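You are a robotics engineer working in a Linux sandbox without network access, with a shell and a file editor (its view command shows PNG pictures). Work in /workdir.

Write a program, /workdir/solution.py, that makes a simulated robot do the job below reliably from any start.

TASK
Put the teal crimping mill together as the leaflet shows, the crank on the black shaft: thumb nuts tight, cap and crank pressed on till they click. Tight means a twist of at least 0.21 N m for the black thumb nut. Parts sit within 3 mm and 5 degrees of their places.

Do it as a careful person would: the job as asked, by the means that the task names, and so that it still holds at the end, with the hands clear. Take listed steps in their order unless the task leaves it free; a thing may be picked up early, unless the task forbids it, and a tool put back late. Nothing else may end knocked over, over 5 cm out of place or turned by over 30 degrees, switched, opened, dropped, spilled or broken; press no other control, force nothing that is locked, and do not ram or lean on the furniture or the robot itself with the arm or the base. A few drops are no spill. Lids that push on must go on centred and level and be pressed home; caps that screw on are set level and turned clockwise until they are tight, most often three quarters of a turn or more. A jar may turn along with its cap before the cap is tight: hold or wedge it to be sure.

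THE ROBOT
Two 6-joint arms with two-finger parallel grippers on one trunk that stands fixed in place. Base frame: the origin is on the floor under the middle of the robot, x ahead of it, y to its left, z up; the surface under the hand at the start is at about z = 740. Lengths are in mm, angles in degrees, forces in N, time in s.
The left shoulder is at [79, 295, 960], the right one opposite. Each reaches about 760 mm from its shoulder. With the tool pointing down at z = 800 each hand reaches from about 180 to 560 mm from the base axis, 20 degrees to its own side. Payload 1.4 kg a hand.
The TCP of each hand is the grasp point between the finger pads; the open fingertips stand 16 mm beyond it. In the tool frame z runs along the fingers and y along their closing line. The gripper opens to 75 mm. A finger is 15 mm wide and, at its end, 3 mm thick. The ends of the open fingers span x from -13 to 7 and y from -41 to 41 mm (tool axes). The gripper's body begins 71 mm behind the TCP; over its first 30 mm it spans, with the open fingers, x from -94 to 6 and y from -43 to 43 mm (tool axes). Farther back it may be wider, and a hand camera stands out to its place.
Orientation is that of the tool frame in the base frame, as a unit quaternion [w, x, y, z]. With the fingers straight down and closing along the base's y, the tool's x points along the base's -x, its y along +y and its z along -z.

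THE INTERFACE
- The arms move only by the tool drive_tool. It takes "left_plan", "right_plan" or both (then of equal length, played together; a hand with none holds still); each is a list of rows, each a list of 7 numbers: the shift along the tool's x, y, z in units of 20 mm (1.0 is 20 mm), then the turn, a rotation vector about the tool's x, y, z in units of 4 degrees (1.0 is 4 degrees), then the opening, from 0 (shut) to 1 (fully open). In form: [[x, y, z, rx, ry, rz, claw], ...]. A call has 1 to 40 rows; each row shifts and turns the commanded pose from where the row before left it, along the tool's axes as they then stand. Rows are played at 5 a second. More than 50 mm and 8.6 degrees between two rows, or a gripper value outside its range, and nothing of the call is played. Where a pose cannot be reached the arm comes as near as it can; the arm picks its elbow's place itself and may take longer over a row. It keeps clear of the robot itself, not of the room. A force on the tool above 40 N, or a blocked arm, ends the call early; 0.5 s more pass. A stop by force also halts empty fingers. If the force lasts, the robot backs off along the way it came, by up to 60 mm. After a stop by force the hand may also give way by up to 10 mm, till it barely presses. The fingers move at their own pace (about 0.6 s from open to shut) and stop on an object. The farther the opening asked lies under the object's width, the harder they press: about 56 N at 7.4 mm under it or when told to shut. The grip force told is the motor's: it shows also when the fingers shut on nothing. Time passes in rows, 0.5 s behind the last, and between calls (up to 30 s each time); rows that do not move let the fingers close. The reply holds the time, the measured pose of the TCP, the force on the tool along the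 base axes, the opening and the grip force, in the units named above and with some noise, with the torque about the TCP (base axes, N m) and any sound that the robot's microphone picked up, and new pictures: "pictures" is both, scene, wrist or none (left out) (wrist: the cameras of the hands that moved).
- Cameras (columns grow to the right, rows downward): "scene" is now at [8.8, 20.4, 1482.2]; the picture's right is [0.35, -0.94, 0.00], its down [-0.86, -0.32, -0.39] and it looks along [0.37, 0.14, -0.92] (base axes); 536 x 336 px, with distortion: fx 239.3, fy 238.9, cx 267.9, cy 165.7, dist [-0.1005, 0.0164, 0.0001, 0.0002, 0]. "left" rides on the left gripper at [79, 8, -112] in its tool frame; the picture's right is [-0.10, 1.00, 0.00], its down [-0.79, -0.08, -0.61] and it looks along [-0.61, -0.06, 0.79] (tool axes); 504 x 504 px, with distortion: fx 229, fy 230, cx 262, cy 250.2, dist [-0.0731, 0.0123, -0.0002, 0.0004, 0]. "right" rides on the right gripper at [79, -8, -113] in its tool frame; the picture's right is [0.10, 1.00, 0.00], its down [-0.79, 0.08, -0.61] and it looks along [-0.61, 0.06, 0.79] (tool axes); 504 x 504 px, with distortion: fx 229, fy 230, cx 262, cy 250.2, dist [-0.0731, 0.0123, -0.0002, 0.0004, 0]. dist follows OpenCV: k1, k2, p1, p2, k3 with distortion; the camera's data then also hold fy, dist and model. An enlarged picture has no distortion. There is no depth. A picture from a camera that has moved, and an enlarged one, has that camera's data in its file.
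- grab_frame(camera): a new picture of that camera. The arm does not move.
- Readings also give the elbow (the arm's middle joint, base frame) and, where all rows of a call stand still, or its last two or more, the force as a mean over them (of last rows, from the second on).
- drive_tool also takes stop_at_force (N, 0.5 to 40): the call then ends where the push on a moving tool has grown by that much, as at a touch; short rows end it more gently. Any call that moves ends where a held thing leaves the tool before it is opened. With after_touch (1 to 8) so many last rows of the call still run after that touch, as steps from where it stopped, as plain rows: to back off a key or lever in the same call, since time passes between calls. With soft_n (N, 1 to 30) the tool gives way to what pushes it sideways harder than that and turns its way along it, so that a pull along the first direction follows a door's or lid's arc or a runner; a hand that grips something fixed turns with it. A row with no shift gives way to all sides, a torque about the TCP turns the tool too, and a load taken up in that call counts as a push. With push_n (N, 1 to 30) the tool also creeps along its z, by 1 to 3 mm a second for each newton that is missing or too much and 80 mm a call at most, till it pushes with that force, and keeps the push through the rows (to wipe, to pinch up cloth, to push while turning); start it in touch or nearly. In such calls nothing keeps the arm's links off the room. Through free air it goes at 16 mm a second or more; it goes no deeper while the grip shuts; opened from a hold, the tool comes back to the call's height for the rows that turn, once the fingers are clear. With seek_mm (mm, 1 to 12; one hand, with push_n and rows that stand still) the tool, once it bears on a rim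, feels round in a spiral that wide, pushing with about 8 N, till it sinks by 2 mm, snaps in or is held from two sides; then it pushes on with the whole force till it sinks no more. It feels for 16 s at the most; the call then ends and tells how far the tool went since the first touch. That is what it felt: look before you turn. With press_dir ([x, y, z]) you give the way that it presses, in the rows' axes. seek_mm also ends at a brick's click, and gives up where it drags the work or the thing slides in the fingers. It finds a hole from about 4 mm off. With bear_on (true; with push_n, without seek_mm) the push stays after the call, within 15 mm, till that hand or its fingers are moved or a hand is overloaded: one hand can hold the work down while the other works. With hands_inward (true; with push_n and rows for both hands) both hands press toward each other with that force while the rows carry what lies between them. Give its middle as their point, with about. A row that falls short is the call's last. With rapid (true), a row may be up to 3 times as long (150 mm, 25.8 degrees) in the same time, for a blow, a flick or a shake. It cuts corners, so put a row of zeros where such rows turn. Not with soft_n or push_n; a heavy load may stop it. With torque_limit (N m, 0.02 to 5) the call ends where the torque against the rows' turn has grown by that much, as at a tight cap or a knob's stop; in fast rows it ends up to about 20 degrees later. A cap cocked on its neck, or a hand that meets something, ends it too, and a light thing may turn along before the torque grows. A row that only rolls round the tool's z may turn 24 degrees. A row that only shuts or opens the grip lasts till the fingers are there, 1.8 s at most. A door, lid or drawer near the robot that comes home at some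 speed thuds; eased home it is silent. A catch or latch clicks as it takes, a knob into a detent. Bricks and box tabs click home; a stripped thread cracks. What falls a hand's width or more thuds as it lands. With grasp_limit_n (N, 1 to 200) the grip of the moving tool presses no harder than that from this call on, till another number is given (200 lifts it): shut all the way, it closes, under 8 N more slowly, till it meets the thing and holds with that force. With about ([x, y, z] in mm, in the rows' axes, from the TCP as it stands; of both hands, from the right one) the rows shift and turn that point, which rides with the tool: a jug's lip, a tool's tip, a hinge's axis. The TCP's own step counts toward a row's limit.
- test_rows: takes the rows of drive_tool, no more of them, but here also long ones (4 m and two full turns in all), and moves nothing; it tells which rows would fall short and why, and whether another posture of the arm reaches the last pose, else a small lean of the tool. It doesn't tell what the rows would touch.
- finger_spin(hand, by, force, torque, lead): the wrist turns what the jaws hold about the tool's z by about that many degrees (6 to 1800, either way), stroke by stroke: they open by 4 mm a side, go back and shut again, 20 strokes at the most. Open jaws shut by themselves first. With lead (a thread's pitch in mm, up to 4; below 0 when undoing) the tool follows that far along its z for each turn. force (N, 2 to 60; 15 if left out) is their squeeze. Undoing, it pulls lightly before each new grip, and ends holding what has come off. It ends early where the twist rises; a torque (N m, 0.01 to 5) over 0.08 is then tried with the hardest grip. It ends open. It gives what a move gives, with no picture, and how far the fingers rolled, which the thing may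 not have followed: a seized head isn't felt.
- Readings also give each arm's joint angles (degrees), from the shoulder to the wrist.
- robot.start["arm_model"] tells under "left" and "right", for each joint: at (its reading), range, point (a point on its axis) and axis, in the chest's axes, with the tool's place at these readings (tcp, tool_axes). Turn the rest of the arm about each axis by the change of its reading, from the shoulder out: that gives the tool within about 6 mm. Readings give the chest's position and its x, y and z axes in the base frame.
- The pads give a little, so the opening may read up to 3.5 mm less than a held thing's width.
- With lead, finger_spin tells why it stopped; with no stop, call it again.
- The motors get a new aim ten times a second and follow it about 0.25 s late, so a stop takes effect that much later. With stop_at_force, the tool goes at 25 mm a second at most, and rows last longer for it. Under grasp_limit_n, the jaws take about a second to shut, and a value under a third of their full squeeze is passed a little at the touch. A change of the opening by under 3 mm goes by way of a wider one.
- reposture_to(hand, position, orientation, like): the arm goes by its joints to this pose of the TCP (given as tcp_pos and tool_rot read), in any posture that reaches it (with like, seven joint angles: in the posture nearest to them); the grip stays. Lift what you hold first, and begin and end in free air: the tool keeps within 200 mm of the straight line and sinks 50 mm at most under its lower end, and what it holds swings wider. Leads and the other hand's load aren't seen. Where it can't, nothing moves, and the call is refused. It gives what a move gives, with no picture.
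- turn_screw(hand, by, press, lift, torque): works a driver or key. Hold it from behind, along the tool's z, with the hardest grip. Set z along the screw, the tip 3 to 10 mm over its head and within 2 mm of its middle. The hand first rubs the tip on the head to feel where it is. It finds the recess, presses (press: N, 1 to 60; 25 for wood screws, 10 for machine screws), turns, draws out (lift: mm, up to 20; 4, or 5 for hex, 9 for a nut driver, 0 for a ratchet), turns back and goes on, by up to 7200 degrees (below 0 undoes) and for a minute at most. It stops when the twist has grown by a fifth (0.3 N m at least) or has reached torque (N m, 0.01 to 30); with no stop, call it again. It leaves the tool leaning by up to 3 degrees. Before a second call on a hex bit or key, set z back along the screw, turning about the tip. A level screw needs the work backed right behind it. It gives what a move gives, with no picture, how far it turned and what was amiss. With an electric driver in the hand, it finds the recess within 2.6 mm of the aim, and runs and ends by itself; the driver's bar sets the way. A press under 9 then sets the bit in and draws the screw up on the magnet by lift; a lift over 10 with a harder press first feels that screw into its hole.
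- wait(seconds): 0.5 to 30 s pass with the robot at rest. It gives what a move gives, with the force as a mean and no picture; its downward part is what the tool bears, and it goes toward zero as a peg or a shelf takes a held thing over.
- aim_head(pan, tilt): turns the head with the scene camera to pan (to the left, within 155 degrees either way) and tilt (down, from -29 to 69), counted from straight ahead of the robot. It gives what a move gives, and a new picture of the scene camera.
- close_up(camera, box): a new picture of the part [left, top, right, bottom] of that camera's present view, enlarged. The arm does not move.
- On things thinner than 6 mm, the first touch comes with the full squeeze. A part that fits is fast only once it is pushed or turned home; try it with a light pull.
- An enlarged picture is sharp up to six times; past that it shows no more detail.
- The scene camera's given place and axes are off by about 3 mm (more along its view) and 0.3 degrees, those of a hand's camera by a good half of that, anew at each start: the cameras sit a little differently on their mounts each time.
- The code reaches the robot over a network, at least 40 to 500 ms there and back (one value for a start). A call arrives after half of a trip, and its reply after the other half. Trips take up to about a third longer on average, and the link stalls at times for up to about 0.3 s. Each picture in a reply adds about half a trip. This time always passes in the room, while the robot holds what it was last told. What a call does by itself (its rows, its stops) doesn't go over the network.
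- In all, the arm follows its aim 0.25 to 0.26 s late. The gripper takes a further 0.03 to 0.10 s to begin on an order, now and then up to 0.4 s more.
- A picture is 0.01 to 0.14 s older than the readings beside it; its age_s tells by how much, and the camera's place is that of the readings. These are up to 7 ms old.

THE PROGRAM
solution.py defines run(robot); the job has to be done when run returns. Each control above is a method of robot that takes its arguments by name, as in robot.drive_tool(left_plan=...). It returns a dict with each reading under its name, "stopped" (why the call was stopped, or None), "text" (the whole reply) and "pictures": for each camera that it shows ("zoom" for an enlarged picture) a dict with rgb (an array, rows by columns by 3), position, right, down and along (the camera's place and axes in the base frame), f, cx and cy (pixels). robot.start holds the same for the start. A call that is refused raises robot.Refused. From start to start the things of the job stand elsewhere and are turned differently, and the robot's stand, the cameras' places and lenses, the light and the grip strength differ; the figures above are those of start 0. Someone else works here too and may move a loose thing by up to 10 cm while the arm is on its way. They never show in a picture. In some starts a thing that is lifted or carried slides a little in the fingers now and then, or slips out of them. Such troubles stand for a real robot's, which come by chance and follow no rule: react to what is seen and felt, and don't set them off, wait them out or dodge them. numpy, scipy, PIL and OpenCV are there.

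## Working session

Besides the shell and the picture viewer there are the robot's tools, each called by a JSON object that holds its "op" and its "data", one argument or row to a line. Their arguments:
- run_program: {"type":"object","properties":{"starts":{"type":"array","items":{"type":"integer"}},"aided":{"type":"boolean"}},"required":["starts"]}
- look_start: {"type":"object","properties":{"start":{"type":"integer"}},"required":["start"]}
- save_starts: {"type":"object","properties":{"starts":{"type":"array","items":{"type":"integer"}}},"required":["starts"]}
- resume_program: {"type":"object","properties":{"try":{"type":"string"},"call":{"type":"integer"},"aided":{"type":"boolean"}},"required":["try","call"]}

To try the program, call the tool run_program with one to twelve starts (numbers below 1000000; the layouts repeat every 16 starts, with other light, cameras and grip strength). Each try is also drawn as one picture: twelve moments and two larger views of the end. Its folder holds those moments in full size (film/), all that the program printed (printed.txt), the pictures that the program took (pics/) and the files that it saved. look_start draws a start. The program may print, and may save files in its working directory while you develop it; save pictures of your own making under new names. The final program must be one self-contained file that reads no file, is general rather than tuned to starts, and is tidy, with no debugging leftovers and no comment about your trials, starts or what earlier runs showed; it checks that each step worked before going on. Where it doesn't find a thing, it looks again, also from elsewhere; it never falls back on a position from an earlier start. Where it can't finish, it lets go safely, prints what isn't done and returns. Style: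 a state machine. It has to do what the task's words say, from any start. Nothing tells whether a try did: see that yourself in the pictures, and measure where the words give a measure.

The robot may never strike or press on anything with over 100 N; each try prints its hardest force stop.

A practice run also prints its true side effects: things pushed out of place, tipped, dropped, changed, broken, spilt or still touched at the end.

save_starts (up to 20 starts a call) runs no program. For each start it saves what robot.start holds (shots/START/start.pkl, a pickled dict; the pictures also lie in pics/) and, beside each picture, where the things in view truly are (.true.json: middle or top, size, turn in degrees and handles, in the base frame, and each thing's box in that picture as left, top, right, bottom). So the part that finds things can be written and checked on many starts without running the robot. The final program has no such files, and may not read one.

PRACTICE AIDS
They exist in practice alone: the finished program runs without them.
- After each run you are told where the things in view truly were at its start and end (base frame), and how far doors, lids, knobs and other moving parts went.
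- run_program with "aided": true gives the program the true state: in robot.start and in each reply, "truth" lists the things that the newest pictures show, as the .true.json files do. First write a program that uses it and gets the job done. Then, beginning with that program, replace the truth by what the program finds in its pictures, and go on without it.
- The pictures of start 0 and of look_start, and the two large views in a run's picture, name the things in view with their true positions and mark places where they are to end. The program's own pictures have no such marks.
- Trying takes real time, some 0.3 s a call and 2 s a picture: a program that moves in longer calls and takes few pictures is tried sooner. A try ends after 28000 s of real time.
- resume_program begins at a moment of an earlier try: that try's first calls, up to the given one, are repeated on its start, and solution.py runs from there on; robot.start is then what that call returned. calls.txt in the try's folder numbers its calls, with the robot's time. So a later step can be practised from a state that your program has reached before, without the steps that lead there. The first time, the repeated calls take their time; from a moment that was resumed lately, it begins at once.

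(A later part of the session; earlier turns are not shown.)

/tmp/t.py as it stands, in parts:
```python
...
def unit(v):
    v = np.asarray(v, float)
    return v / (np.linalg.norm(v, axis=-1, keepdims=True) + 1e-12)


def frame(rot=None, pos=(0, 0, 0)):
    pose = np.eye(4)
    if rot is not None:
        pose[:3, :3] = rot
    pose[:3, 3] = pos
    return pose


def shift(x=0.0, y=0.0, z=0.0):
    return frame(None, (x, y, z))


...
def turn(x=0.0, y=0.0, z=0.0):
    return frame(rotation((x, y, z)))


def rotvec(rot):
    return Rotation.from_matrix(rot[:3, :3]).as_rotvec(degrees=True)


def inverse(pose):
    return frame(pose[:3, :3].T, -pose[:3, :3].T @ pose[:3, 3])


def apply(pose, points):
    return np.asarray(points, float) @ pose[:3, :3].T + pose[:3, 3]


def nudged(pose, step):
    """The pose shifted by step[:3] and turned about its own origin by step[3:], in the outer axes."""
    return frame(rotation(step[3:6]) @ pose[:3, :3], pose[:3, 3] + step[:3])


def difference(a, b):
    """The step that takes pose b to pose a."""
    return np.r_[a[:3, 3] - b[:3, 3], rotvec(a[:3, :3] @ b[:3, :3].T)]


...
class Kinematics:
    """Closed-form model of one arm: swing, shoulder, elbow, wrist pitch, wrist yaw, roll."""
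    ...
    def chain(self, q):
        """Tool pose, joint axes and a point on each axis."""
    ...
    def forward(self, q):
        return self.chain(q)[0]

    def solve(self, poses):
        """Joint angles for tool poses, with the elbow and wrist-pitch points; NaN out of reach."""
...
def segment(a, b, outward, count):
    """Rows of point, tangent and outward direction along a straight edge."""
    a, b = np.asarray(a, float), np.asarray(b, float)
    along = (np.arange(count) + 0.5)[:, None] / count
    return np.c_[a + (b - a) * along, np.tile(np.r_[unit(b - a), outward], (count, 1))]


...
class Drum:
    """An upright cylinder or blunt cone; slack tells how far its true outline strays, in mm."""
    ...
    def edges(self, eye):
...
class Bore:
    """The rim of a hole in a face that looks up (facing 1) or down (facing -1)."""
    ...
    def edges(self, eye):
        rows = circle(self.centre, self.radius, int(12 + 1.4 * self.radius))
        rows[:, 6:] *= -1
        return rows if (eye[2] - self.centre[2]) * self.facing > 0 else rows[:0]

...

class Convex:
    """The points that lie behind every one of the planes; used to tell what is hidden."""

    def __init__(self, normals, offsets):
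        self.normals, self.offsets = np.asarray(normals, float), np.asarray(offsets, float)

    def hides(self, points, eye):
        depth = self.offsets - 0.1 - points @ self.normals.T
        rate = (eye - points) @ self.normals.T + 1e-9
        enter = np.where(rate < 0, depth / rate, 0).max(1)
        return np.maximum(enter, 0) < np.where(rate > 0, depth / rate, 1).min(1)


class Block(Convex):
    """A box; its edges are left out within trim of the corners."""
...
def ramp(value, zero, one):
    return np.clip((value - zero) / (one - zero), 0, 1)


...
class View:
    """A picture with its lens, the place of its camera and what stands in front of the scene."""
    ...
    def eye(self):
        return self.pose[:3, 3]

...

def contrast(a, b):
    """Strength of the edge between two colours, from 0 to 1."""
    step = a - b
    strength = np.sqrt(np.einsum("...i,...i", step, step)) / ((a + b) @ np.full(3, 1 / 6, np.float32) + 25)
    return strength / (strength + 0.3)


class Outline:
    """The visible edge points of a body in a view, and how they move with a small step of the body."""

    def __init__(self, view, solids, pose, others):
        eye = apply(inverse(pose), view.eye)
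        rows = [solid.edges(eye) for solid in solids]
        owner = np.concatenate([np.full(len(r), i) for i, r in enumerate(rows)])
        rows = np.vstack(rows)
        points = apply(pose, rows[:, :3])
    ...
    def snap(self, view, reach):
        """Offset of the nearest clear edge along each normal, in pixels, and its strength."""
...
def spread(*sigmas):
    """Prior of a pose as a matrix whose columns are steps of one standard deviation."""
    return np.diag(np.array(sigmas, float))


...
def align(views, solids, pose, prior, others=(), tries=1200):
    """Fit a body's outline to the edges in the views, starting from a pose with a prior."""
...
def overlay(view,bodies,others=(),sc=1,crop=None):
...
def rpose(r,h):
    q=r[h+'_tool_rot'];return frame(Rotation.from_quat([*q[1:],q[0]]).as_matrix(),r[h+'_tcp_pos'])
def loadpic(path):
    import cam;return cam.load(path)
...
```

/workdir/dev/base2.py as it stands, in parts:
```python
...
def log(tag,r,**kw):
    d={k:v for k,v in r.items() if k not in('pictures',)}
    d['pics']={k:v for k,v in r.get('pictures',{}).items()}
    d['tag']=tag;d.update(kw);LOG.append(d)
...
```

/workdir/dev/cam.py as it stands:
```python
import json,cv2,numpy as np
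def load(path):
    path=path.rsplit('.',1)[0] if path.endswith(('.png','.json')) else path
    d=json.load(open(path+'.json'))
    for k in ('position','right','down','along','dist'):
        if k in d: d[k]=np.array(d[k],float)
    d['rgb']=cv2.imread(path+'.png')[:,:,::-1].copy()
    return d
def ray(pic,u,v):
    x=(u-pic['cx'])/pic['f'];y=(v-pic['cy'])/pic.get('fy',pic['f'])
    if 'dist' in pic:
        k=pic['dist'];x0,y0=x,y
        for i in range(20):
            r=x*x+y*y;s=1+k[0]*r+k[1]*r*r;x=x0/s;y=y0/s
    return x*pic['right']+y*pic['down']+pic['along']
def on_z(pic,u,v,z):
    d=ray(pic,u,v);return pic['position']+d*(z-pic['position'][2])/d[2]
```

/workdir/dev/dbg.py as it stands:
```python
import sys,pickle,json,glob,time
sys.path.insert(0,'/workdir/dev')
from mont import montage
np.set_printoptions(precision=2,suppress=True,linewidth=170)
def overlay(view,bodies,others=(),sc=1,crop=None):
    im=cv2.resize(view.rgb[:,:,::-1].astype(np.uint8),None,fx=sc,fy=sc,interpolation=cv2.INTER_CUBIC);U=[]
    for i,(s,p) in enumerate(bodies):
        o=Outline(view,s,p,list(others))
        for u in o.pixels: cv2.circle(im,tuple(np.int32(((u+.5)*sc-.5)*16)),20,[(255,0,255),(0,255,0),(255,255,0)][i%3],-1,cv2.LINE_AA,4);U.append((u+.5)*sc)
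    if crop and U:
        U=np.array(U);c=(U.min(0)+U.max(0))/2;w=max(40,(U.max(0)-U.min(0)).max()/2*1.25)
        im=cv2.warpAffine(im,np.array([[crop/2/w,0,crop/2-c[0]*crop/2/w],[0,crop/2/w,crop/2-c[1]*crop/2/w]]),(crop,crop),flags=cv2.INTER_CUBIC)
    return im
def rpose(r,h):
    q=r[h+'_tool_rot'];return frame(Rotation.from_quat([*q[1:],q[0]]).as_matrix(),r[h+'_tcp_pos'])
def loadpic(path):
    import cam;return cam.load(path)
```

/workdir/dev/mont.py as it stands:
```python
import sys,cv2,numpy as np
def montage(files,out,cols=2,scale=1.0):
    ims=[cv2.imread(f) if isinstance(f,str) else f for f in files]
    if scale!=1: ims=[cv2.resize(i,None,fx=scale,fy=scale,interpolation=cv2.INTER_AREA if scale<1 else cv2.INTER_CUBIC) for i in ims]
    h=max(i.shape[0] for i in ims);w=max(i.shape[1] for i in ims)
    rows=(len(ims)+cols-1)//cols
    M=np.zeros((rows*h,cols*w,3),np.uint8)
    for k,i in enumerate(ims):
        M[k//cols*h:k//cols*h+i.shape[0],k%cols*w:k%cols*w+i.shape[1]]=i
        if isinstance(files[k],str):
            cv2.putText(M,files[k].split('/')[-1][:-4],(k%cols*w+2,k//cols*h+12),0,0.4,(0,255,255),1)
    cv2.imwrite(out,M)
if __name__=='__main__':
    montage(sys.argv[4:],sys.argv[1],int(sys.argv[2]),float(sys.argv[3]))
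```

```bash
cd /workdir && cat dev/src/a_math.py dev/src/b_kin.py dev/src/c_vision.py dev/dbg.py > /tmp/t.py; cat >> /tmp/t.py <<'EOF'
from scipy.optimize import least_squares
L=pickle.load(open('/workdir/runs/007_start0/log.pkl','rb'));P=pickle.load(open('/tmp/pnp.pkl','rb'))
M=shift(377.5,40,740)
def grav(k,q):
    T,A,P=k.chain(q)
    ms=[(1,1.4,(P[1]+P[2])/2),(2,1.0,(P[2]+P[3])/2),(3,.45,P[3]*.5+P[4]*.5),(4,.4,P[5]),(5,.8,P[5]*.6+T[:3,3]*.4)]
    return np.array([sum(A[j]@np.cross(c-P[j],[0,0,-9.81e-3*w]) for kk,w,c in ms if kk>=j) for j in range(6)])
for h in('left','right'):
    k=Kinematics(L[0]['arm_model'][h],shift(0,0,960));D=[];prev=None
    for e in L[2:]:
        if e['tag']!=h: continue
        q=np.array(e[h+'_joint angles'])[k.JOINTS];dq=np.zeros(6) if prev is None else q-prev;prev=q
        for hh,kk,true,pose,info,sup in P:
            if hh==h and kk==e['k'] and sup>.65:
                T=rpose(e,h);V=View(e['pics'][h]).pose
                D.append(dict(k=kk,q=q,dq=dq,T=T,F=inverse(k.forward(q))@T,g=grav(k,q),true=true,X=inverse(T)@V))
    def pred(x,d):
        dq=x[:6]+x[6:12]*d['g']+x[12:18]*np.tanh(d['dq']/1.)
        B=shift(*k.base)@nudged(np.eye(4),x[30:36])@shift(*-k.base)
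        return M@inverse(nudged(M,x[18:24]))@B@k.forward(d['q']+dq)@d['F']@nudged(d['X'],x[24:30])@inverse(d['X'])
    for name,fl,bl,bs in(('off',1e-4,1e-4,1e-4),('flex',1,1e-4,1e-4),('flex+back',1,.5,1e-4),('flex+back+base',1,.5,1)):
        sg=np.r_[[3]*6,[fl]*6,[bl]*6,2,2,.5,.05,.05,.2,[1.5]*3,[.2]*3,[5*bs]*3,[1*bs]*3]
        F=lambda x:np.concatenate([difference(pred(x,d),d['true'])/[.7,.7,.7,.2,.2,.2] for d in D]+[x/sg])
        r=least_squares(F,np.zeros(36),x_scale=sg);x=r.x
        R=np.array([difference(pred(x,d),d['true']) for d in D])
        print(h,name,'cost %.0f'%r.cost,'rms',np.sqrt((R**2).mean(0)),'\n  off',x[:6],'flex',x[6:12],'back',x[12:18],'\n  mill',x[18:24],'cam',x[24:30],'base',x[30:])
EOF
python3 /tmp/t.py
```

```text
left off cost 265 rms [1.86 2.27 2.72 0.27 0.41 0.32] 
  off [ 0.07  1.94 -3.03  4.    0.82 -2.08] flex [-0.  0. -0.  0. -0.  0.] back [-0.  0. -0. -0.  0. -0.] 
  mill [-7.49 -1.52 -0.32 -0.12  0.06  0.42] cam [-1.71 -0.04  1.35  0.02  0.3   0.01] base [ 0.  0.  0.  0. -0. -0.]
left flex cost 243 rms [1.67 1.99 2.54 0.27 0.45 0.32] 
  off [ 0.16  0.19  0.71  4.18  0.86 -1.95] flex [ 0.    0.12 -0.65  0.92 -2.17  0.01] back [-0.  0. -0. -0.  0. -0.] 
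  mill [-8.98 -1.1  -0.05 -0.11  0.06  0.47] cam [-1.95 -0.    3.22  0.03  0.09  0.01] base [ 0.  0.  0.  0. -0. -0.]
left flex+back cost 197 rms [1.79 1.39 2.47 0.27 0.42 0.18] 
  off [ 0.13  1.82  1.8   4.05  0.88 -1.99] flex [ 0.    0.02 -0.95  0.99 -1.41 -0.03] back [-0.29  0.05 -0.16 -0.17 -0.09 -0.22] 
  mill [-6.85 -2.27 -0.08 -0.1   0.05  0.44] cam [-2.45 -0.09  1.41  0.04  0.2   0.01] base [ 0.  0.  0.  0. -0. -0.]
left flex+back+base cost 143 rms [1.63 1.26 1.79 0.23 0.36 0.24] 
  off [ 0.58  0.86  5.46  4.38 -0.64 -1.8 ] flex [ 0.   -0.03 -1.63  1.57 -1.58 -0.18] back [-0.24  0.08 -0.15 -0.23  0.12 -0.22] 
  mill [-1.61 -0.82  0.02 -0.   -0.    0.12] cam [-2.55  0.41  1.99 -0.05  0.34 -0.01] base [10.08  5.16 -2.11  1.97 -0.15 -0.06]
right off cost 133 rms [1.13 1.44 1.87 0.24 0.38 0.28] 
  off [ 0.94  0.25 -0.84  2.38  2.38 -1.19] flex [ 0.  0. -0. -0. -0.  0.] back [-0.  0. -0.  0.  0. -0.] 
  mill [-7.94 -1.08 -0.07  0.09  0.04 -0.42] cam [ 2.44 -1.69  0.17  0.35  0.17  0.05] base [ 0.  0.  0. -0. -0.  0.]
right flex cost 121 rms [1.04 1.42 1.6  0.25 0.34 0.28] 
  off [ 0.94  0.17  7.06  2.07  2.43 -1.15] flex [-0.   -0.02 -1.37  0.53  0.02  0.04] back [-0.  0. -0.  0.  0. -0.] 
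  mill [-8.75 -1.55  0.02  0.09  0.05 -0.44] cam [ 2.52 -1.44 -0.17  0.28  0.18  0.04] base [ 0.  0. -0. -0. -0.  0.]
right flex+back cost 96 rms [1.08 1.08 1.44 0.26 0.32 0.16] 
  off [ 0.89  1.43  6.61  1.96  2.45 -1.16] flex [-0.   -0.1  -1.31  0.38 -0.1   0.07] back [-0.2   0.12 -0.06 -0.04 -0.17 -0.15] 
  mill [-7.79 -0.85 -0.05  0.08  0.04 -0.42] cam [ 2.16 -1.32 -1.28  0.29  0.18  0.04] base [ 0.  0.  0. -0. -0.  0.]
right flex+back+base cost 63 rms [0.94 1.06 1.07 0.21 0.23 0.14] 
  off [ 1.03  0.08  7.3   1.96  1.32 -1.19] flex [-0.   -0.04 -1.38  0.42 -0.15 -0.01] back [-0.19 -0.03 -0.14 -0.09 -0.15 -0.16] 
  mill [-1.56  0.13  0.    0.   -0.   -0.1 ] cam [ 2.23 -1.57 -1.1   0.32  0.16  0.05] base [ 9.76 -0.81 -0.36 -1.1  -0.61  0.12]
```

```bash
cd /workdir && cat dev/src/a_math.py dev/src/b_kin.py dev/src/c_vision.py dev/dbg.py > /tmp/t.py; cat >> /tmp/t.py <<'EOF'
L=pickle.load(open('/workdir/runs/007_start0/log.pkl','rb'));P=pickle.load(open('/tmp/pnp.pkl','rb'))
M=shift(377.5,40,740)
BUSH=[Drum('brass',11,8,18),Drum('brass',7,0,8,rims=(1,0)),Bore('brass',4.3,18)]
E=[]
for h,kk,true,pose,info,sup in P[::3]:
    e=[e for e in L[2:] if e['tag']==h and e['k']==kk][0]
    v=View(e['pics'][h],M@inverse(pose))
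    for p in([459,68,740],[267,141,740]):
        f=align([v],BUSH,shift(*p),spread(6,6,0,0,0,0)[:,:2])
        if f.support>.6: E.append(f.pose[:2,3]-p[:2])
print(np.array(E).T)
for h in('left','right'):
    k=Kinematics(L[0]['arm_model'][h],shift(0,0,960));prev=None
    for e in L[2:]:
        if e['tag']!=h: continue
        q=k.solve(rpose(e,h))[0];dq=np.zeros(6) if prev is None else q-prev;prev=q
        for hh,kk,true,pose,info,sup in P:
            if hh==h and kk==e['k']:
                print(h[0],kk,k.solve(true)[0]-q,np.int32(q),np.int32(np.round(dq)))
EOF
python3 /tmp/t.py
```

```text
[[-1.37]
 [ 0.23]]
l 0 [-0.43  5.18 -8.48  6.3   0.93 -2.84] [32 48 49 82 89 32] [0 0 0 0 0 0]
l 1 [-0.56  4.68 -7.73  6.63  0.97 -2.85] [32 49 57 73 89 32] [ 0  1  8 -9  0  0]
l 2 [-0.52  5.42 -8.81  6.33  0.86 -2.92] [32 49 47 82 89 32] [  0  -1 -10   9   0   0]
l 3 [-0.63  4.4  -6.92  5.89  1.16 -2.87] [40 48 57 74 89 -3] [  8  -1  10  -8   0 -36]
l 4 [-0.69  4.16 -6.16  5.23  1.18 -3.12] [ 45  46  60  73  89 -43] [  5  -2   4  -1   0 -41]
l 5 [-0.47  2.67 -3.28  3.69  1.43 -2.57] [ 46  37  76  67  89 -83] [  1  -9  15  -6   0 -39]
l 6 [-0.28  3.89 -5.76  5.14  1.24 -3.43] [ 45  45  61  72  89 -44] [ -1   8 -14   5   0  38]
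l 7 [-0.08   nan   nan   nan  1.15 -3.1 ] [31 59 32 80 89 30] [-15  15 -29   8   0  76]
l 8 [-0.25  3.44 -6.62  4.95  0.81 -3.2 ] [28 35 77 66 90 72] [ -3 -24  45 -14   0  42]
l 9 [-1.13  2.59 -2.94  3.33  0.15 -4.04] [ 27  24  94  60  90 107] [  0 -11  17  -6   0  35]
l 13 [ 0.06  4.68 -8.04  6.73  1.16 -2.42] [ 20  18 100  47  87   7] [-11 -41  80 -33  -3 -11]
l 14 [-1.2   3.55 -5.12  4.96  0.34 -3.75] [50 38 64 62 95 37] [ 31  20 -35  15   8  30]
r 0 [ 0.4   3.54 -6.56  4.87  2.45 -1.93] [37 54 38 85 89 37] [0 0 0 0 0 0]
r 1 [ 0.53  2.72 -5.66  5.09  2.7  -1.77] [37 51 51 76 89 37] [ 0 -2 13 -9  0  0]
r 2 [ 0.42  2.29 -4.41  4.6   2.62 -1.9 ] [37 52 39 85 89 37] [  0   1 -11   9   0   0]
r 3 [ 0.09  2.52 -4.86  4.39  2.84 -1.88] [45 53 45 80 89  1] [  8   1   6  -5   0 -37]
r 4 [-0.26  2.38 -4.51  4.2   2.74 -2.39] [ 50  51  49  78  90 -39] [  5  -2   4  -2   0 -40]
r 5 [-0.05  1.98 -3.83  3.4   3.33 -2.05] [ 51  41  66  71  89 -78] [  1 -10  17  -7   0 -39]
r 6 [ 0.16  2.88 -5.43  4.64  2.91 -2.86] [ 50  50  50  78  89 -39] [ -1   9 -16   7   0  39]
r 7 [ 0.41  3.21 -6.21  4.58  2.77 -2.33] [43 60 32 84 90 -2] [ -7   9 -18   6   0  37]
r 8 [ 0.88  1.94 -3.63  4.01  2.82 -1.76] [35 43 65 71 90 35] [ -8 -17  33 -13   0  37]
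r 9 [ 0.9   1.69 -2.99  3.47  2.67 -1.58] [31 33 81 64 89 66] [ -4 -10  16  -7   0  31]
r 13 [ 0.63  1.59 -4.1   3.26  3.01 -1.86] [ 25  36  72  60  78 -31] [-19 -25  54 -23  -4 -18]
r 14 [-0.32  0.94 -1.35  2.8   2.45 -2.98] [57 18 95 50 86  1] [ 33 -18  23 -10   7  32]
```

```bash
cd /workdir && cat > dev/shapefit.py <<'EOF'
def shapefit(views_poses,make,g,free,rounds=4,pr=None):
    g=dict(g);poses=[p for v,p in views_poses]
    for it in range(rounds):
        A=[];b=[];nf=len(free)
        for i,(v,_) in enumerate(views_poses):
            S=make(g);poses[i]=align([v],S,poses[i],spread(*([8,8,8,3,3,3] if it==0 else [1,1,1,1,1,1])) if pr is None or it else pr,tries=3000 if it==0 else 0).pose
            o=Outline(v,S,poses[i],[]);off,st=o.snap(v,np.median(o.scale)*(.7 if it<rounds-2 else .3))
            eye=apply(inverse(poses[i]),v.eye);J=np.zeros((o.count,nf+6*len(poses)));J[:,nf+6*i:nf+6*i+6]=o.slope
            base=np.vstack([s.edges(eye) for s in S])[:,:3];loc=apply(inverse(poses[i]),o.points)
            idx=np.argmin(((loc[:,None]-base[None])**2).sum(-1),1)
            for j,k in enumerate(free):
                g2=dict(g);g2[k]+=1e-5;b2=np.vstack([s.edges(eye) for s in make(g2)])[:,:3]
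                if b2.shape!=base.shape: g2[k]-=2e-5;b2=2*base-np.vstack([s.edges(eye) for s in make(g2)])[:,:3]
                if b2.shape==base.shape: J[:,j]=((((b2-base)[idx]*1e5)@poses[i][:3,:3].T)*o.slope[:,:3]).sum(1)
            w=ramp(st,.08,.4)/np.hypot(.7,o.slack*.7);A.append(J*w[:,None]);b.append(off*w)
        A=np.vstack(A);b=np.concatenate(b);x=np.zeros(A.shape[1])
        for _ in range(8):
            w=1/(1+(b-A@x)**2/2);x=np.linalg.solve(A.T*w@A+np.eye(len(x))*.5,A.T@(w*b))
        for j,k in enumerate(free): g[k]+=x[j]
        poses=[nudged(p,x[nf+6*i:nf+6*i+6]) for i,p in enumerate(poses)]
    print({k:round(float(a),2) for k,a in g.items()})
    return g,poses
EOF
cat dev/src/a_math.py dev/src/b_kin.py dev/src/c_vision.py dev/dbg.py dev/shapefit.py > /tmp/t.py; cat >> /tmp/t.py <<'EOF'
L=pickle.load(open('/workdir/runs/008_start0/log.pkl','rb'));E={e['tag']:e for e in L}
def start(tag,S,uv,P,R=np.eye(3),mid=0):
    v=View(E[tag]['pics']['zoom']);d=v.pose[:3,:3]@unit([*((np.array(uv)-v.centre)/v.focal),1])
    p=v.eye+d*np.linalg.norm(np.array(P)-v.eye);return v,frame(R,p)@shift(z=-mid)
ims=[]
def do(tag,make,g,free,uv,P,R=np.eye(3),mid=0,pr=None):
    vp=start(tag,make(g),uv,P,R,mid);g,p=shapefit([vp],make,g,free,5,pr);ims.append(overlay(vp[0],[(make(g),p[0])],sc=2,crop=500));print(rotvec(p[0]@frame(R).T))
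do('bush',lambda g:[Drum('brass',g['r'],g['z'],g['h']),Drum('brass',g['r2'],0,g['z'],rims=(1,0)),Bore('brass',g['b'],g['h'])],dict(r=11,z=8,h=18,r2=7,b=4.3),['z','r2','b','h'],(215,355),[267,141,749],mid=9)
do('cap',lambda g:[Drum('red',g['r'],0,g['h'])],dict(r=8,h=12.5),['h'],(228,333),[326,158,746],mid=6)
do('nut',lambda g:[Drum('black',g['r'],g['z'],g['h'],slack=.6),Drum('black',g['r2'],0,g['z'],rims=(1,0)),Bore('black',g['b'],g['h'])],dict(r=13.3,z=4,h=16,r2=8,b=4.3),['z','r2','b'],(220,360),[297,82,748],mid=8)
rol=lambda p:lambda g:[Drum('steel',g['r'],g['a'],g['b'],slack=.6),Drum('steel',g['s'],0,g['a'],rims=(1,0)),Drum(p,g['s'],g['b'],g['h']-4,rims=(0,0)),Drum(p,g['s'],g['h']-4,g['h'],top=g['t'],rims=(0,1))]
do('silver',rol('steel'),dict(r=13.9,a=16,b=76,h=112,s=3.8,t=2),['a','b','s','r','t'],(215,285),[496,193,754],(turn(z=-106)@turn(y=90))[:3,:3],mid=56,pr=spread(8,8,8,6,6,6))
do('crank',lambda g:[Drum('red',g['r'],0,g['a'],rims=(1,0)),Bore('red',g['b'],0,facing=-1),Block('red',(-g['x0'],-g['w'],g['a']),(g['x1'],g['w'],g['t'])),Drum('brown',g['k'],g['t'],g['h'],(g['kx'],0),slack=.5,rims=(0,1))],dict(r=9,a=18,b=4.3,x0=8,x1=52,w=8,t=24,k=7.5,h=50,kx=43),['a','b','x0','x1','w','t','k','kx','r'],(225,290),[250,-213,756],(turn(z=128)@turn(x=-90))[:3,:3],mid=21,pr=spread(8,8,8,6,6,6))
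do('bridge',lambda g:[Block('teal',(-g['w'],-79,0),(g['w'],79,8),trim=5)]+[Bore('teal',g[r],8,(0,s*g[y])) for s in(1,-1) for r,y in(('r1','y1'),('r2','y2'))],dict(w=16,r1=4.6,r2=4.6,y1=15,y2=64),['w','r1','r2','y1','y2'],(275,260),[323,-151,762],turn(z=-28)[:3,:3],mid=4)
montage(ims,'/tmp/m.png',3)
EOF
python3 /tmp/t.py
```

```text
{'r': 11.0, 'z': 7.67, 'h': 18.08, 'r2': 7.46, 'b': 4.33}
[-3.37 -1.4   0.02]
{'r': 8.0, 'h': 12.07}
[-3.79 -1.84 -0.02]
{'r': 13.3, 'z': 5.63, 'h': 16.0, 'r2': 8.35, 'b': 4.16}
[-3.14 -0.8  -0.01]
{'r': 13.77, 'a': 16.28, 'b': 77.16, 'h': 112.0, 's': 3.86, 't': 0.86}
[-1.12 -0.08  3.56]
{'r': 9.04, 'a': 18.0, 'b': 4.3, 'x0': 8.02, 'x1': 51.51, 'w': 8.13, 't': 23.76, 'k': 7.96, 'h': 50.0, 'kx': 43.22}
[ 7.89 -1.25 -3.08]
{'w': 16.31, 'r1': 4.66, 'r2': 4.66, 'y1': 15.01, 'y2': 64.08}
[ 4.48  1.13 -1.11]
```

View /tmp/m.png

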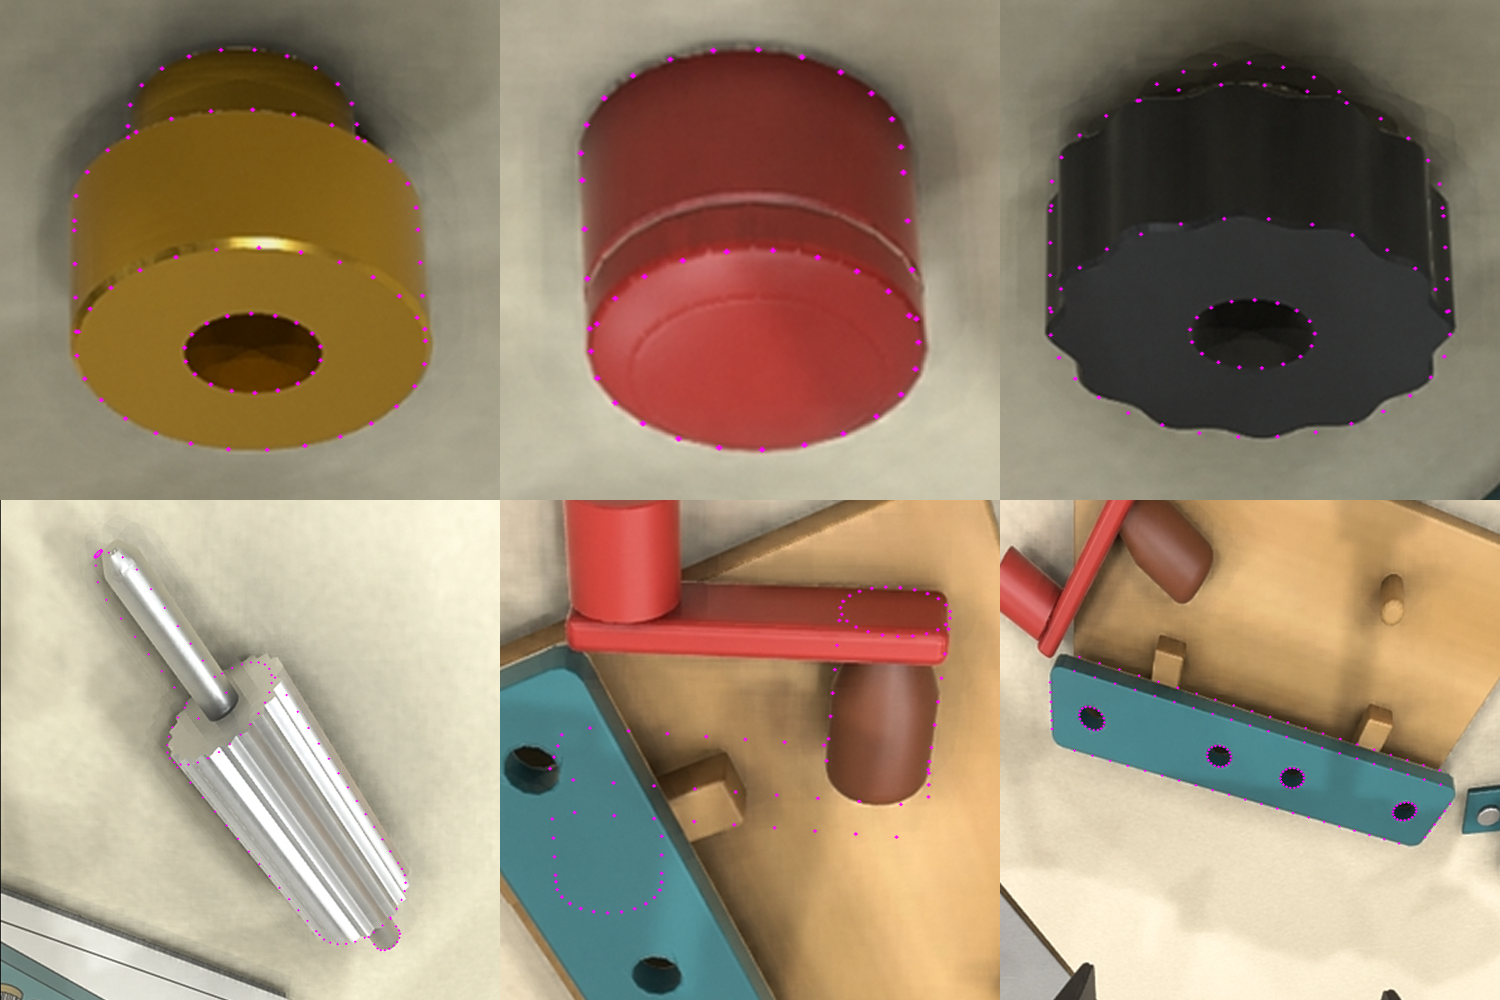

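```bash
cd /workdir && python3 - <<'EOF'
s=open('dev/src/c_vision.py').read()
old=s[s.index('def contrast(a, b):'):s.index('class Outline:')]
new='''def contrast(a, b):
    """Strength of the edge between two colours, from 0 to 1; hue counts more than shade."""
    step, both = a - b, a + b + 20
    length = np.sqrt(np.einsum("...i,...i", both, both))
    shade = np.einsum("...i,...i", step, both) / length
    hue = np.maximum(np.einsum("...i,...i", step, step) - shade ** 2, 0)
    strength = np.sqrt(0.5 * shade ** 2 + 12 * hue) / (0.29 * length + 15)
    return strength / (strength + 0.3)


'''
s=s.replace(old,new)
open('dev/src/c_vision.py','w').write(s)
EOF
cat dev/src/a_math.py dev/src/b_kin.py dev/src/c_vision.py dev/dbg.py dev/shapefit.py > /tmp/t.py; cat >> /tmp/t.py <<'EOF'
import cam
L=pickle.load(open('/workdir/runs/008_start0/log.pkl','rb'));E={e['tag']:e for e in L}
f=[e for e in L if e['tag']=='g_full'][0];T=rpose(f,'left');pic=f['pics']['left']
for X,Y in[(1032,66),(1005,115),(915,185),(848,272),(1040,90),(945,235),(935,275),(1278,45),(1320,92),(1450,190),(1505,270),(1275,60),(1365,215),(1390,255)]:
    d=T[:3,:3].T@cam.ray(pic,90+(X-810)/2,190+Y/2);o=apply(inverse(T),pic['position']);print(np.round(o+d*(6.5-o[0])/d[0],1)[1:],end=' ')
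print()
def start(v,S,uv,P,R=np.eye(3),mid=0):
    d=v.pose[:3,:3]@unit([*((np.array(uv)-v.centre)/v.focal),1])
    p=v.eye+d*np.linalg.norm(np.array(P)-v.eye);return v,frame(R,p)@shift(z=-mid)
ims=[]
def do(tags,make,g,free,P,R=np.eye(3),mid=0,pr=None):
    vps=[start(View(E[t]['pics']['zoom']) if t in E else View(loadpic(t)),make(g),uv,P,R,mid) for t,uv in tags]
    g,p=shapefit(vps,make,g,free,5,pr)
    for vp,q in zip(vps,p): ims.append(overlay(vp[0],[(make(g),q)],sc=2,crop=370))
rol=lambda p:lambda g:[Drum('steel',g['r'],g['a'],g['b'],slack=.6),Drum('steel',g['s'],0,g['a'],rims=(1,0)),Drum(p,g['s'],g['b'],g['h']-4,rims=(0,0)),Drum(p,g['s'],g['h']-4,g['h'],top=g['t'],rims=(0,1))]
Z='/workdir/runs/004_start0/pics/'
do([('silver',(215,285)),(Z+'008_zoom',(168,137))],rol('steel'),dict(r=13.9,a=18,b=78,h=112,s=3.9,t=2),['a','b','s','r','t'],[496,193,754],(turn(z=-106)@turn(y=90))[:3,:3],mid=56,pr=spread(4,4,4,4,4,4))
do([('black',(265,290)),(Z+'007_zoom',(200,133))],rol('black'),dict(r=13.9,a=18,b=78,h=121,s=3.9,t=2),['a','b','s','r','t'],[397,342,808],mid=60,pr=spread(4,4,4,2,2,0))
do([('crank',(225,290)),(Z+'006_zoom',(381,212))],lambda g:[Drum('red',g['r'],0,g['a'],rims=(1,0)),Bore('red',g['b'],0,facing=-1),Block('red',(-g['x0'],-g['w'],g['a']),(g['x1'],g['w'],g['t'])),Drum('brown',g['k'],g['t']+8,g['h']-1,(g['kx'],0),slack=.5,rims=(0,1))],dict(r=9,a=18,b=4.3,x0=8,x1=52,w=8,t=24,k=7.5,h=50,kx=43),['a','b','x0','x1','w','t','k','kx','r'],[265,-207,756],(turn(z=128)@turn(x=90))[:3,:3],mid=21,pr=spread(5,5,5,6,6,6))
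do([(Z+'008_zoom',(465,138)),(Z+'005_zoom',(297,-8))][:1],lambda g:[Drum('nylon',g['r'],0,g['z'],slack=1),Drum('nylon',g['r2'],g['z'],16,rims=(0,1)),Bore('nylon',g['b'],16)],dict(r=13.5,z=6,r2=8,b=4.3),['r','z','r2','b'],[499,6,748],mid=8,pr=spread(3,3,1,1,1,0))
montage(ims,'/tmp/m.png',4)
EOF
python3 /tmp/t.py
```

```text
[-38.3  13.7] [-40.4 -12. ] [-56.1 -37.5] [-60.5 -61.3] [-32.7  -0.8] [-42.7 -53. ] [-41.3 -62.6] [39.8 14. ] [ 45.3 -12.7] [ 61.3 -49.9] [ 61.7 -68.8] [37.1  5.2] [ 42.2 -54.5] [ 43.4 -63.9] Traceback (most recent call last):
  File "/tmp/t.py", line 526, in <module>
    do([('silver',(215,285)),(Z+'008_zoom',(168,137))],rol('steel'),dict(r=13.9,a=18,b=78,h=112,s=3.9,t=2),['a','b','s','r','t'],[496,193,754],(turn(z=-106)@turn(y=90))[:3,:3],mid=56,pr=spread(4,4,4,4,4,4))
    ~~^^^^^^^^^^^^^^^^^^^^^^^^^^^^^^^^^^^^^^^^^^^^^^^^^^^^^^^^^^^^^^^^^^^^^^^^^^^^^^^^^^^^^^^^^^^^^^^^^^^^^^^^^^^^^^^^^^^^^^^^^^^^^^^^^^^^^^^^^^^^^^^^^^^^^^^^^^^^^^^^^^^^^^^^^^^^^^^^^^^^^^^^^^^^^^^^^^^^^^^^
  File "/tmp/t.py", line 522, in do
    g,p=shapefit(vps,make,g,free,5,pr)
        ~~~~~~~~^^^^^^^^^^^^^^^^^^^^^^
  File "/tmp/t.py", line 500, in shapefit
    if b2.shape!=base.shape: g2[k]-=2e-5;b2=2*base-np.vstack([s.edges(eye) for s in make(g2)])[:,:3]
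                                            ~~~~~~^~~~~~~~~~~~~~~~~~~~~~~~~~~~~~~~~~~~~~~~~~~~~~~~~~
ValueError: operands could not be broadcast together with shapes (151,3) (149,3) 
```

View /tmp/m.png

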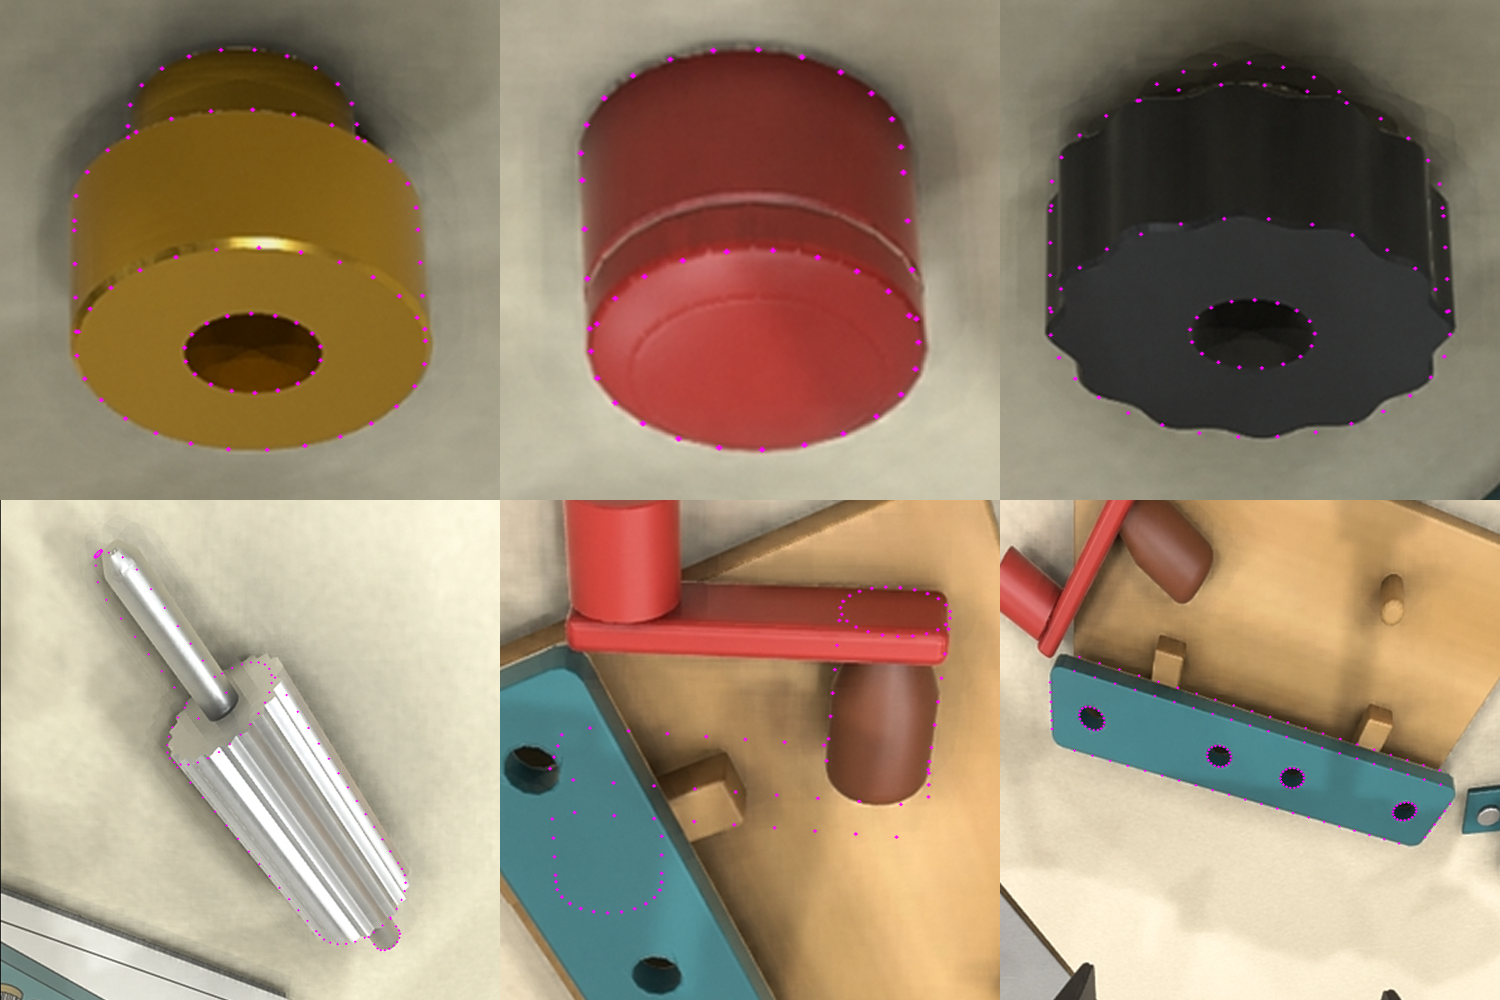

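```bash
cd /workdir && sed -i 's/^    g=dict(g);poses=\[p for v,p in views_poses\]/    g={k:a+.013*(i+1) for i,(k,a) in enumerate(g.items())};poses=[p for v,p in views_poses]/' /tmp/t.py dev/shapefit.py && python3 /tmp/t.py | tail -4 && python3 -c "
import cv2;a=cv2.imread('/tmp/m.png');cv2.imwrite('/tmp/m.png',cv2.resize(a,None,fx=.85,fy=.85,interpolation=cv2.INTER_AREA))"
```

```text
{'r': 14.22, 'a': 17.38, 'b': 78.66, 'h': 112.05, 's': 3.89, 't': 2.01}
{'r': 14.34, 'a': 19.0, 'b': 78.31, 'h': 121.05, 's': 3.83, 't': 2.16}
{'r': 8.86, 'a': 17.68, 'b': 4.52, 'x0': 8.97, 'x1': 52.85, 'w': 6.44, 't': 23.05, 'k': 9.0, 'h': 50.12, 'kx': 44.13}
{'r': 13.52, 'z': 3.53, 'r2': 8.7, 'b': 4.12}
```

View /tmp/m.png

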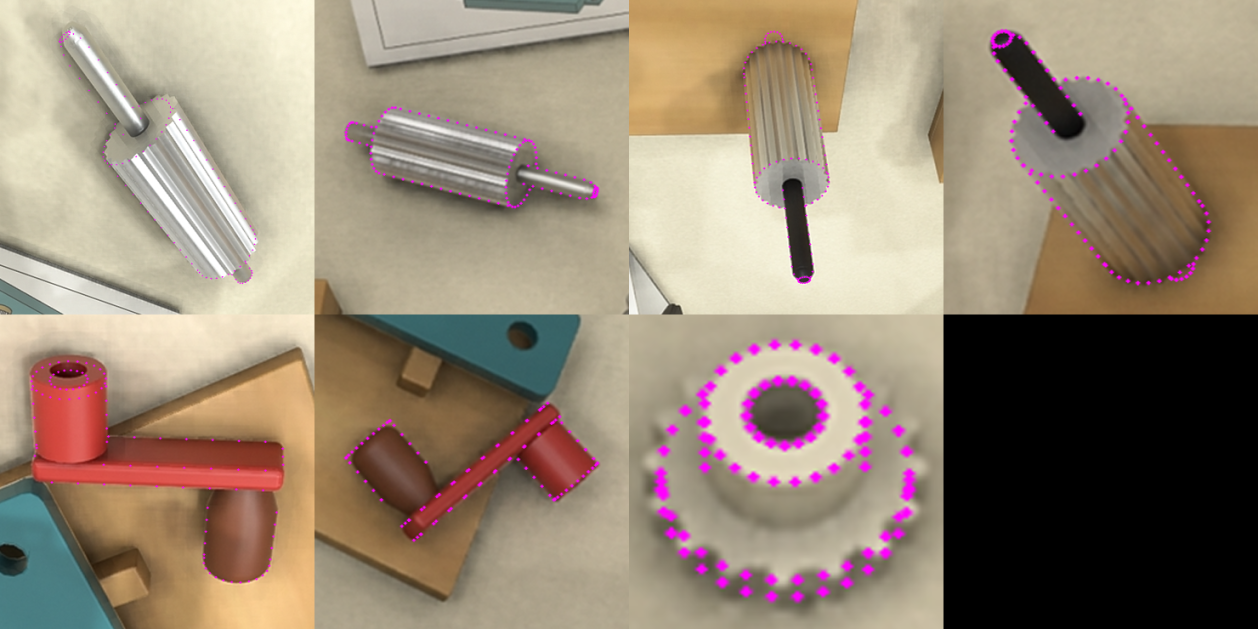

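```bash
cd /workdir
cat dev/src/a_math.py dev/src/b_kin.py dev/src/c_vision.py dev/dbg.py > /tmp/t.py; cat >> /tmp/t.py <<'EOF'
ims=[]
for h in('left','right'):
    A=[];X=[]
    for s in range(16):
        st=pickle.load(open(f'/workdir/shots/{s}/start.pkl','rb'));v=View(st['pictures'][h]);A.append(v.rgb)
        X.append(difference(inverse(rpose(st,h))@v.pose,shift(79,0,-112)@turn(y=-38)@turn(z=90)))
    print(h,np.mean(X,0),np.std(X,0))
    for s in (0,1,2,3):
        ims.append(cv2.resize(A[s][200:290,170:350,::-1].astype(np.uint8),None,fx=2,fy=2,interpolation=cv2.INTER_CUBIC))
    m=np.mean([a.max(2)<70 for a in A],0);ims.append(cv2.cvtColor(cv2.resize((255*m[200:290,170:350]).astype(np.uint8),None,fx=2,fy=2),8))
montage([ims[i+5*j] for i in range(5) for j in range(2)],'/tmp/m.png',2)
EOF
python3 /tmp/t.py
```

```text
left [ 0.04  7.62 -1.04  0.    0.27  5.58] [0.26 0.33 0.17 0.06 0.07 0.06]
right [ 0.15 -7.64  0.38  0.02  0.27 -5.58] [0.46 0.73 0.18 0.06 0.05 0.05]
```

View /tmp/m.png

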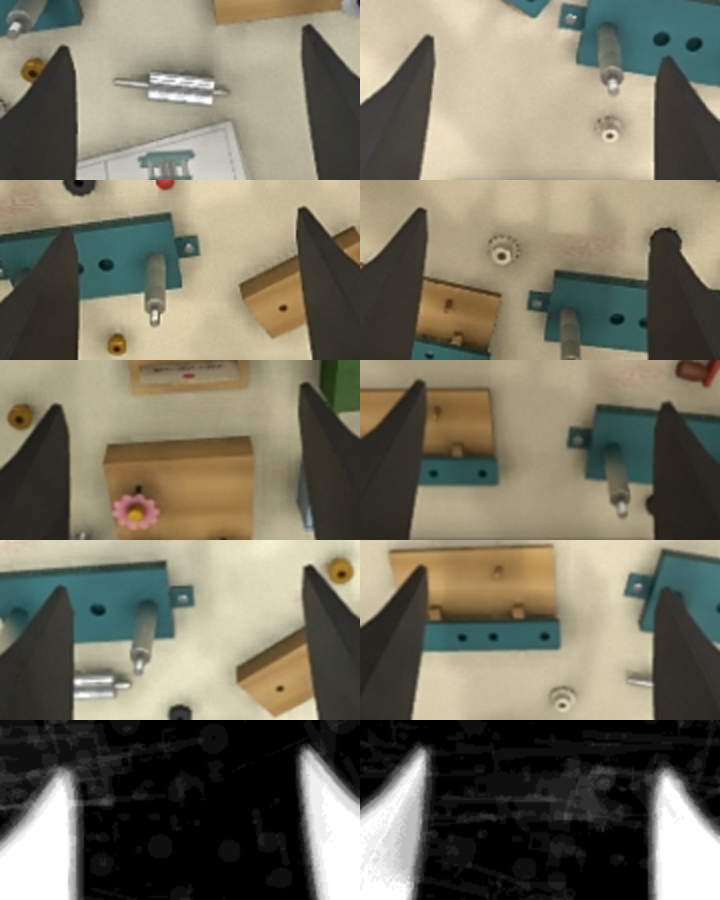

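```bash
cd /workdir && python3 - <<'EOF'
s=open('dev/src/c_vision.py').read()
s=s.replace('''class Convex:''','''class Wire(Bore):
    """A straight edge alone, with the way out of the material."""

    def __init__(self, paint, start, end, outward, count):
        self.paint, self.rows = paint, segment(start, end, unit(outward), count)

    def edges(self, eye):
        return self.rows


class Convex:''')
open('dev/src/c_vision.py','w').write(s)
EOF
cat dev/src/a_math.py dev/src/b_kin.py dev/src/c_vision.py dev/dbg.py > /tmp/t.py; cat >> /tmp/t.py <<'EOF'
def tips(g,half=37.5):
    W=[]
    for s in(1,-1):
        A=(6.5,s*(half+g['t1']),-8);B=(6.5,s*(half+g['t0']),g['z']-2);C=(6.5,s*(half+g['i']+.3),g['z']);C2=(6.5,s*(half+g['i']+2),g['z']);D=(g['xd'],s*(half+g['i']),g['z']-1);E=(g['xe'],s*(half+g['i']),-15)
        W+=[Wire('black',A,B,(0,s,0),14),Wire('black',C2,C,(0,0,1),3),Wire('black',(5,s*(half+g['i']),g['z']),D,(0,-s,1),8),Wire('black',D,E,(-1,0,1),14)]
    return W
g=dict(t1=5.5,t0=3,z=16,xd=-6,xe=-36,i=0);free=list(g)
V=[]
for h in('left','right'):
    for s in range(16):
        st=pickle.load(open(f'/workdir/shots/{s}/start.pkl','rb'));V.append([View(st['pictures'][h],inverse(rpose(st,h))),np.eye(4),st[h+'_width']/2])
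for it in range(5):
    A=[];b=[];nf=len(free)
    for i,(v,p,w) in enumerate(V):
        S=tips(g,w);V[i][1]=p=align([v],S,np.eye(4),spread(1.7,1.7,1.7,.1,.1,.1),tries=400).pose
        o=Outline(v,S,p,[]);off,st=o.snap(v,1.5);J=np.zeros((o.count,nf+3*len(V)));J[:,nf+3*i:nf+3*i+3]=o.slope[:,:3]
        base=np.vstack([s.rows for s in S])[:,:3]
        for j,k in enumerate(free):
            g2=dict(g);g2[k]+=1e-4;J[:,j]=((np.vstack([s.rows for s in tips(g2,w)])[:,:3]-base)*1e4*o.slope[:,:3]).sum(1)
        wt=ramp(st,.1,.4)*1.5;A.append(J*wt[:,None]);b.append(off*wt)
    n=len(np.concatenate(b));A=np.vstack(A+[np.c_[np.zeros((3*len(V),nf)),np.eye(3*len(V))/1.5]]);b=np.concatenate(b+[-np.concatenate([p[:3,3] for v,p,w in V])/1.5]);x=np.zeros(A.shape[1])
    for _ in range(6):
        w=1/(1+(b-A@x)**2/2);w[n:]=1;x=np.linalg.solve(A.T*w@A+np.eye(len(x))*.01,A.T@(w*b))
    for j,k in enumerate(free): g[k]+=x[j]
print({k:round(float(a),2) for k,a in g.items()});P=np.array([p[:3,3] for v,p,w in V]);print(P[:16].mean(0),P[16:].mean(0),P.std(0))
montage([overlay(v,[(tips(g,w),p)],sc=4)[820:1130,720:1400] for v,p,w in (V[0],V[17])],'/tmp/m.png',2)
EOF
python3 /tmp/t.py
```

```text
{'t1': 6.44, 't0': 2.76, 'z': 14.76, 'xd': -6.1, 'xe': -27.28, 'i': -0.33}
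[ 0.25 -0.09 -1.  ] [-0.07 -0.08  1.  ] [1.58 1.41 1.86]
```

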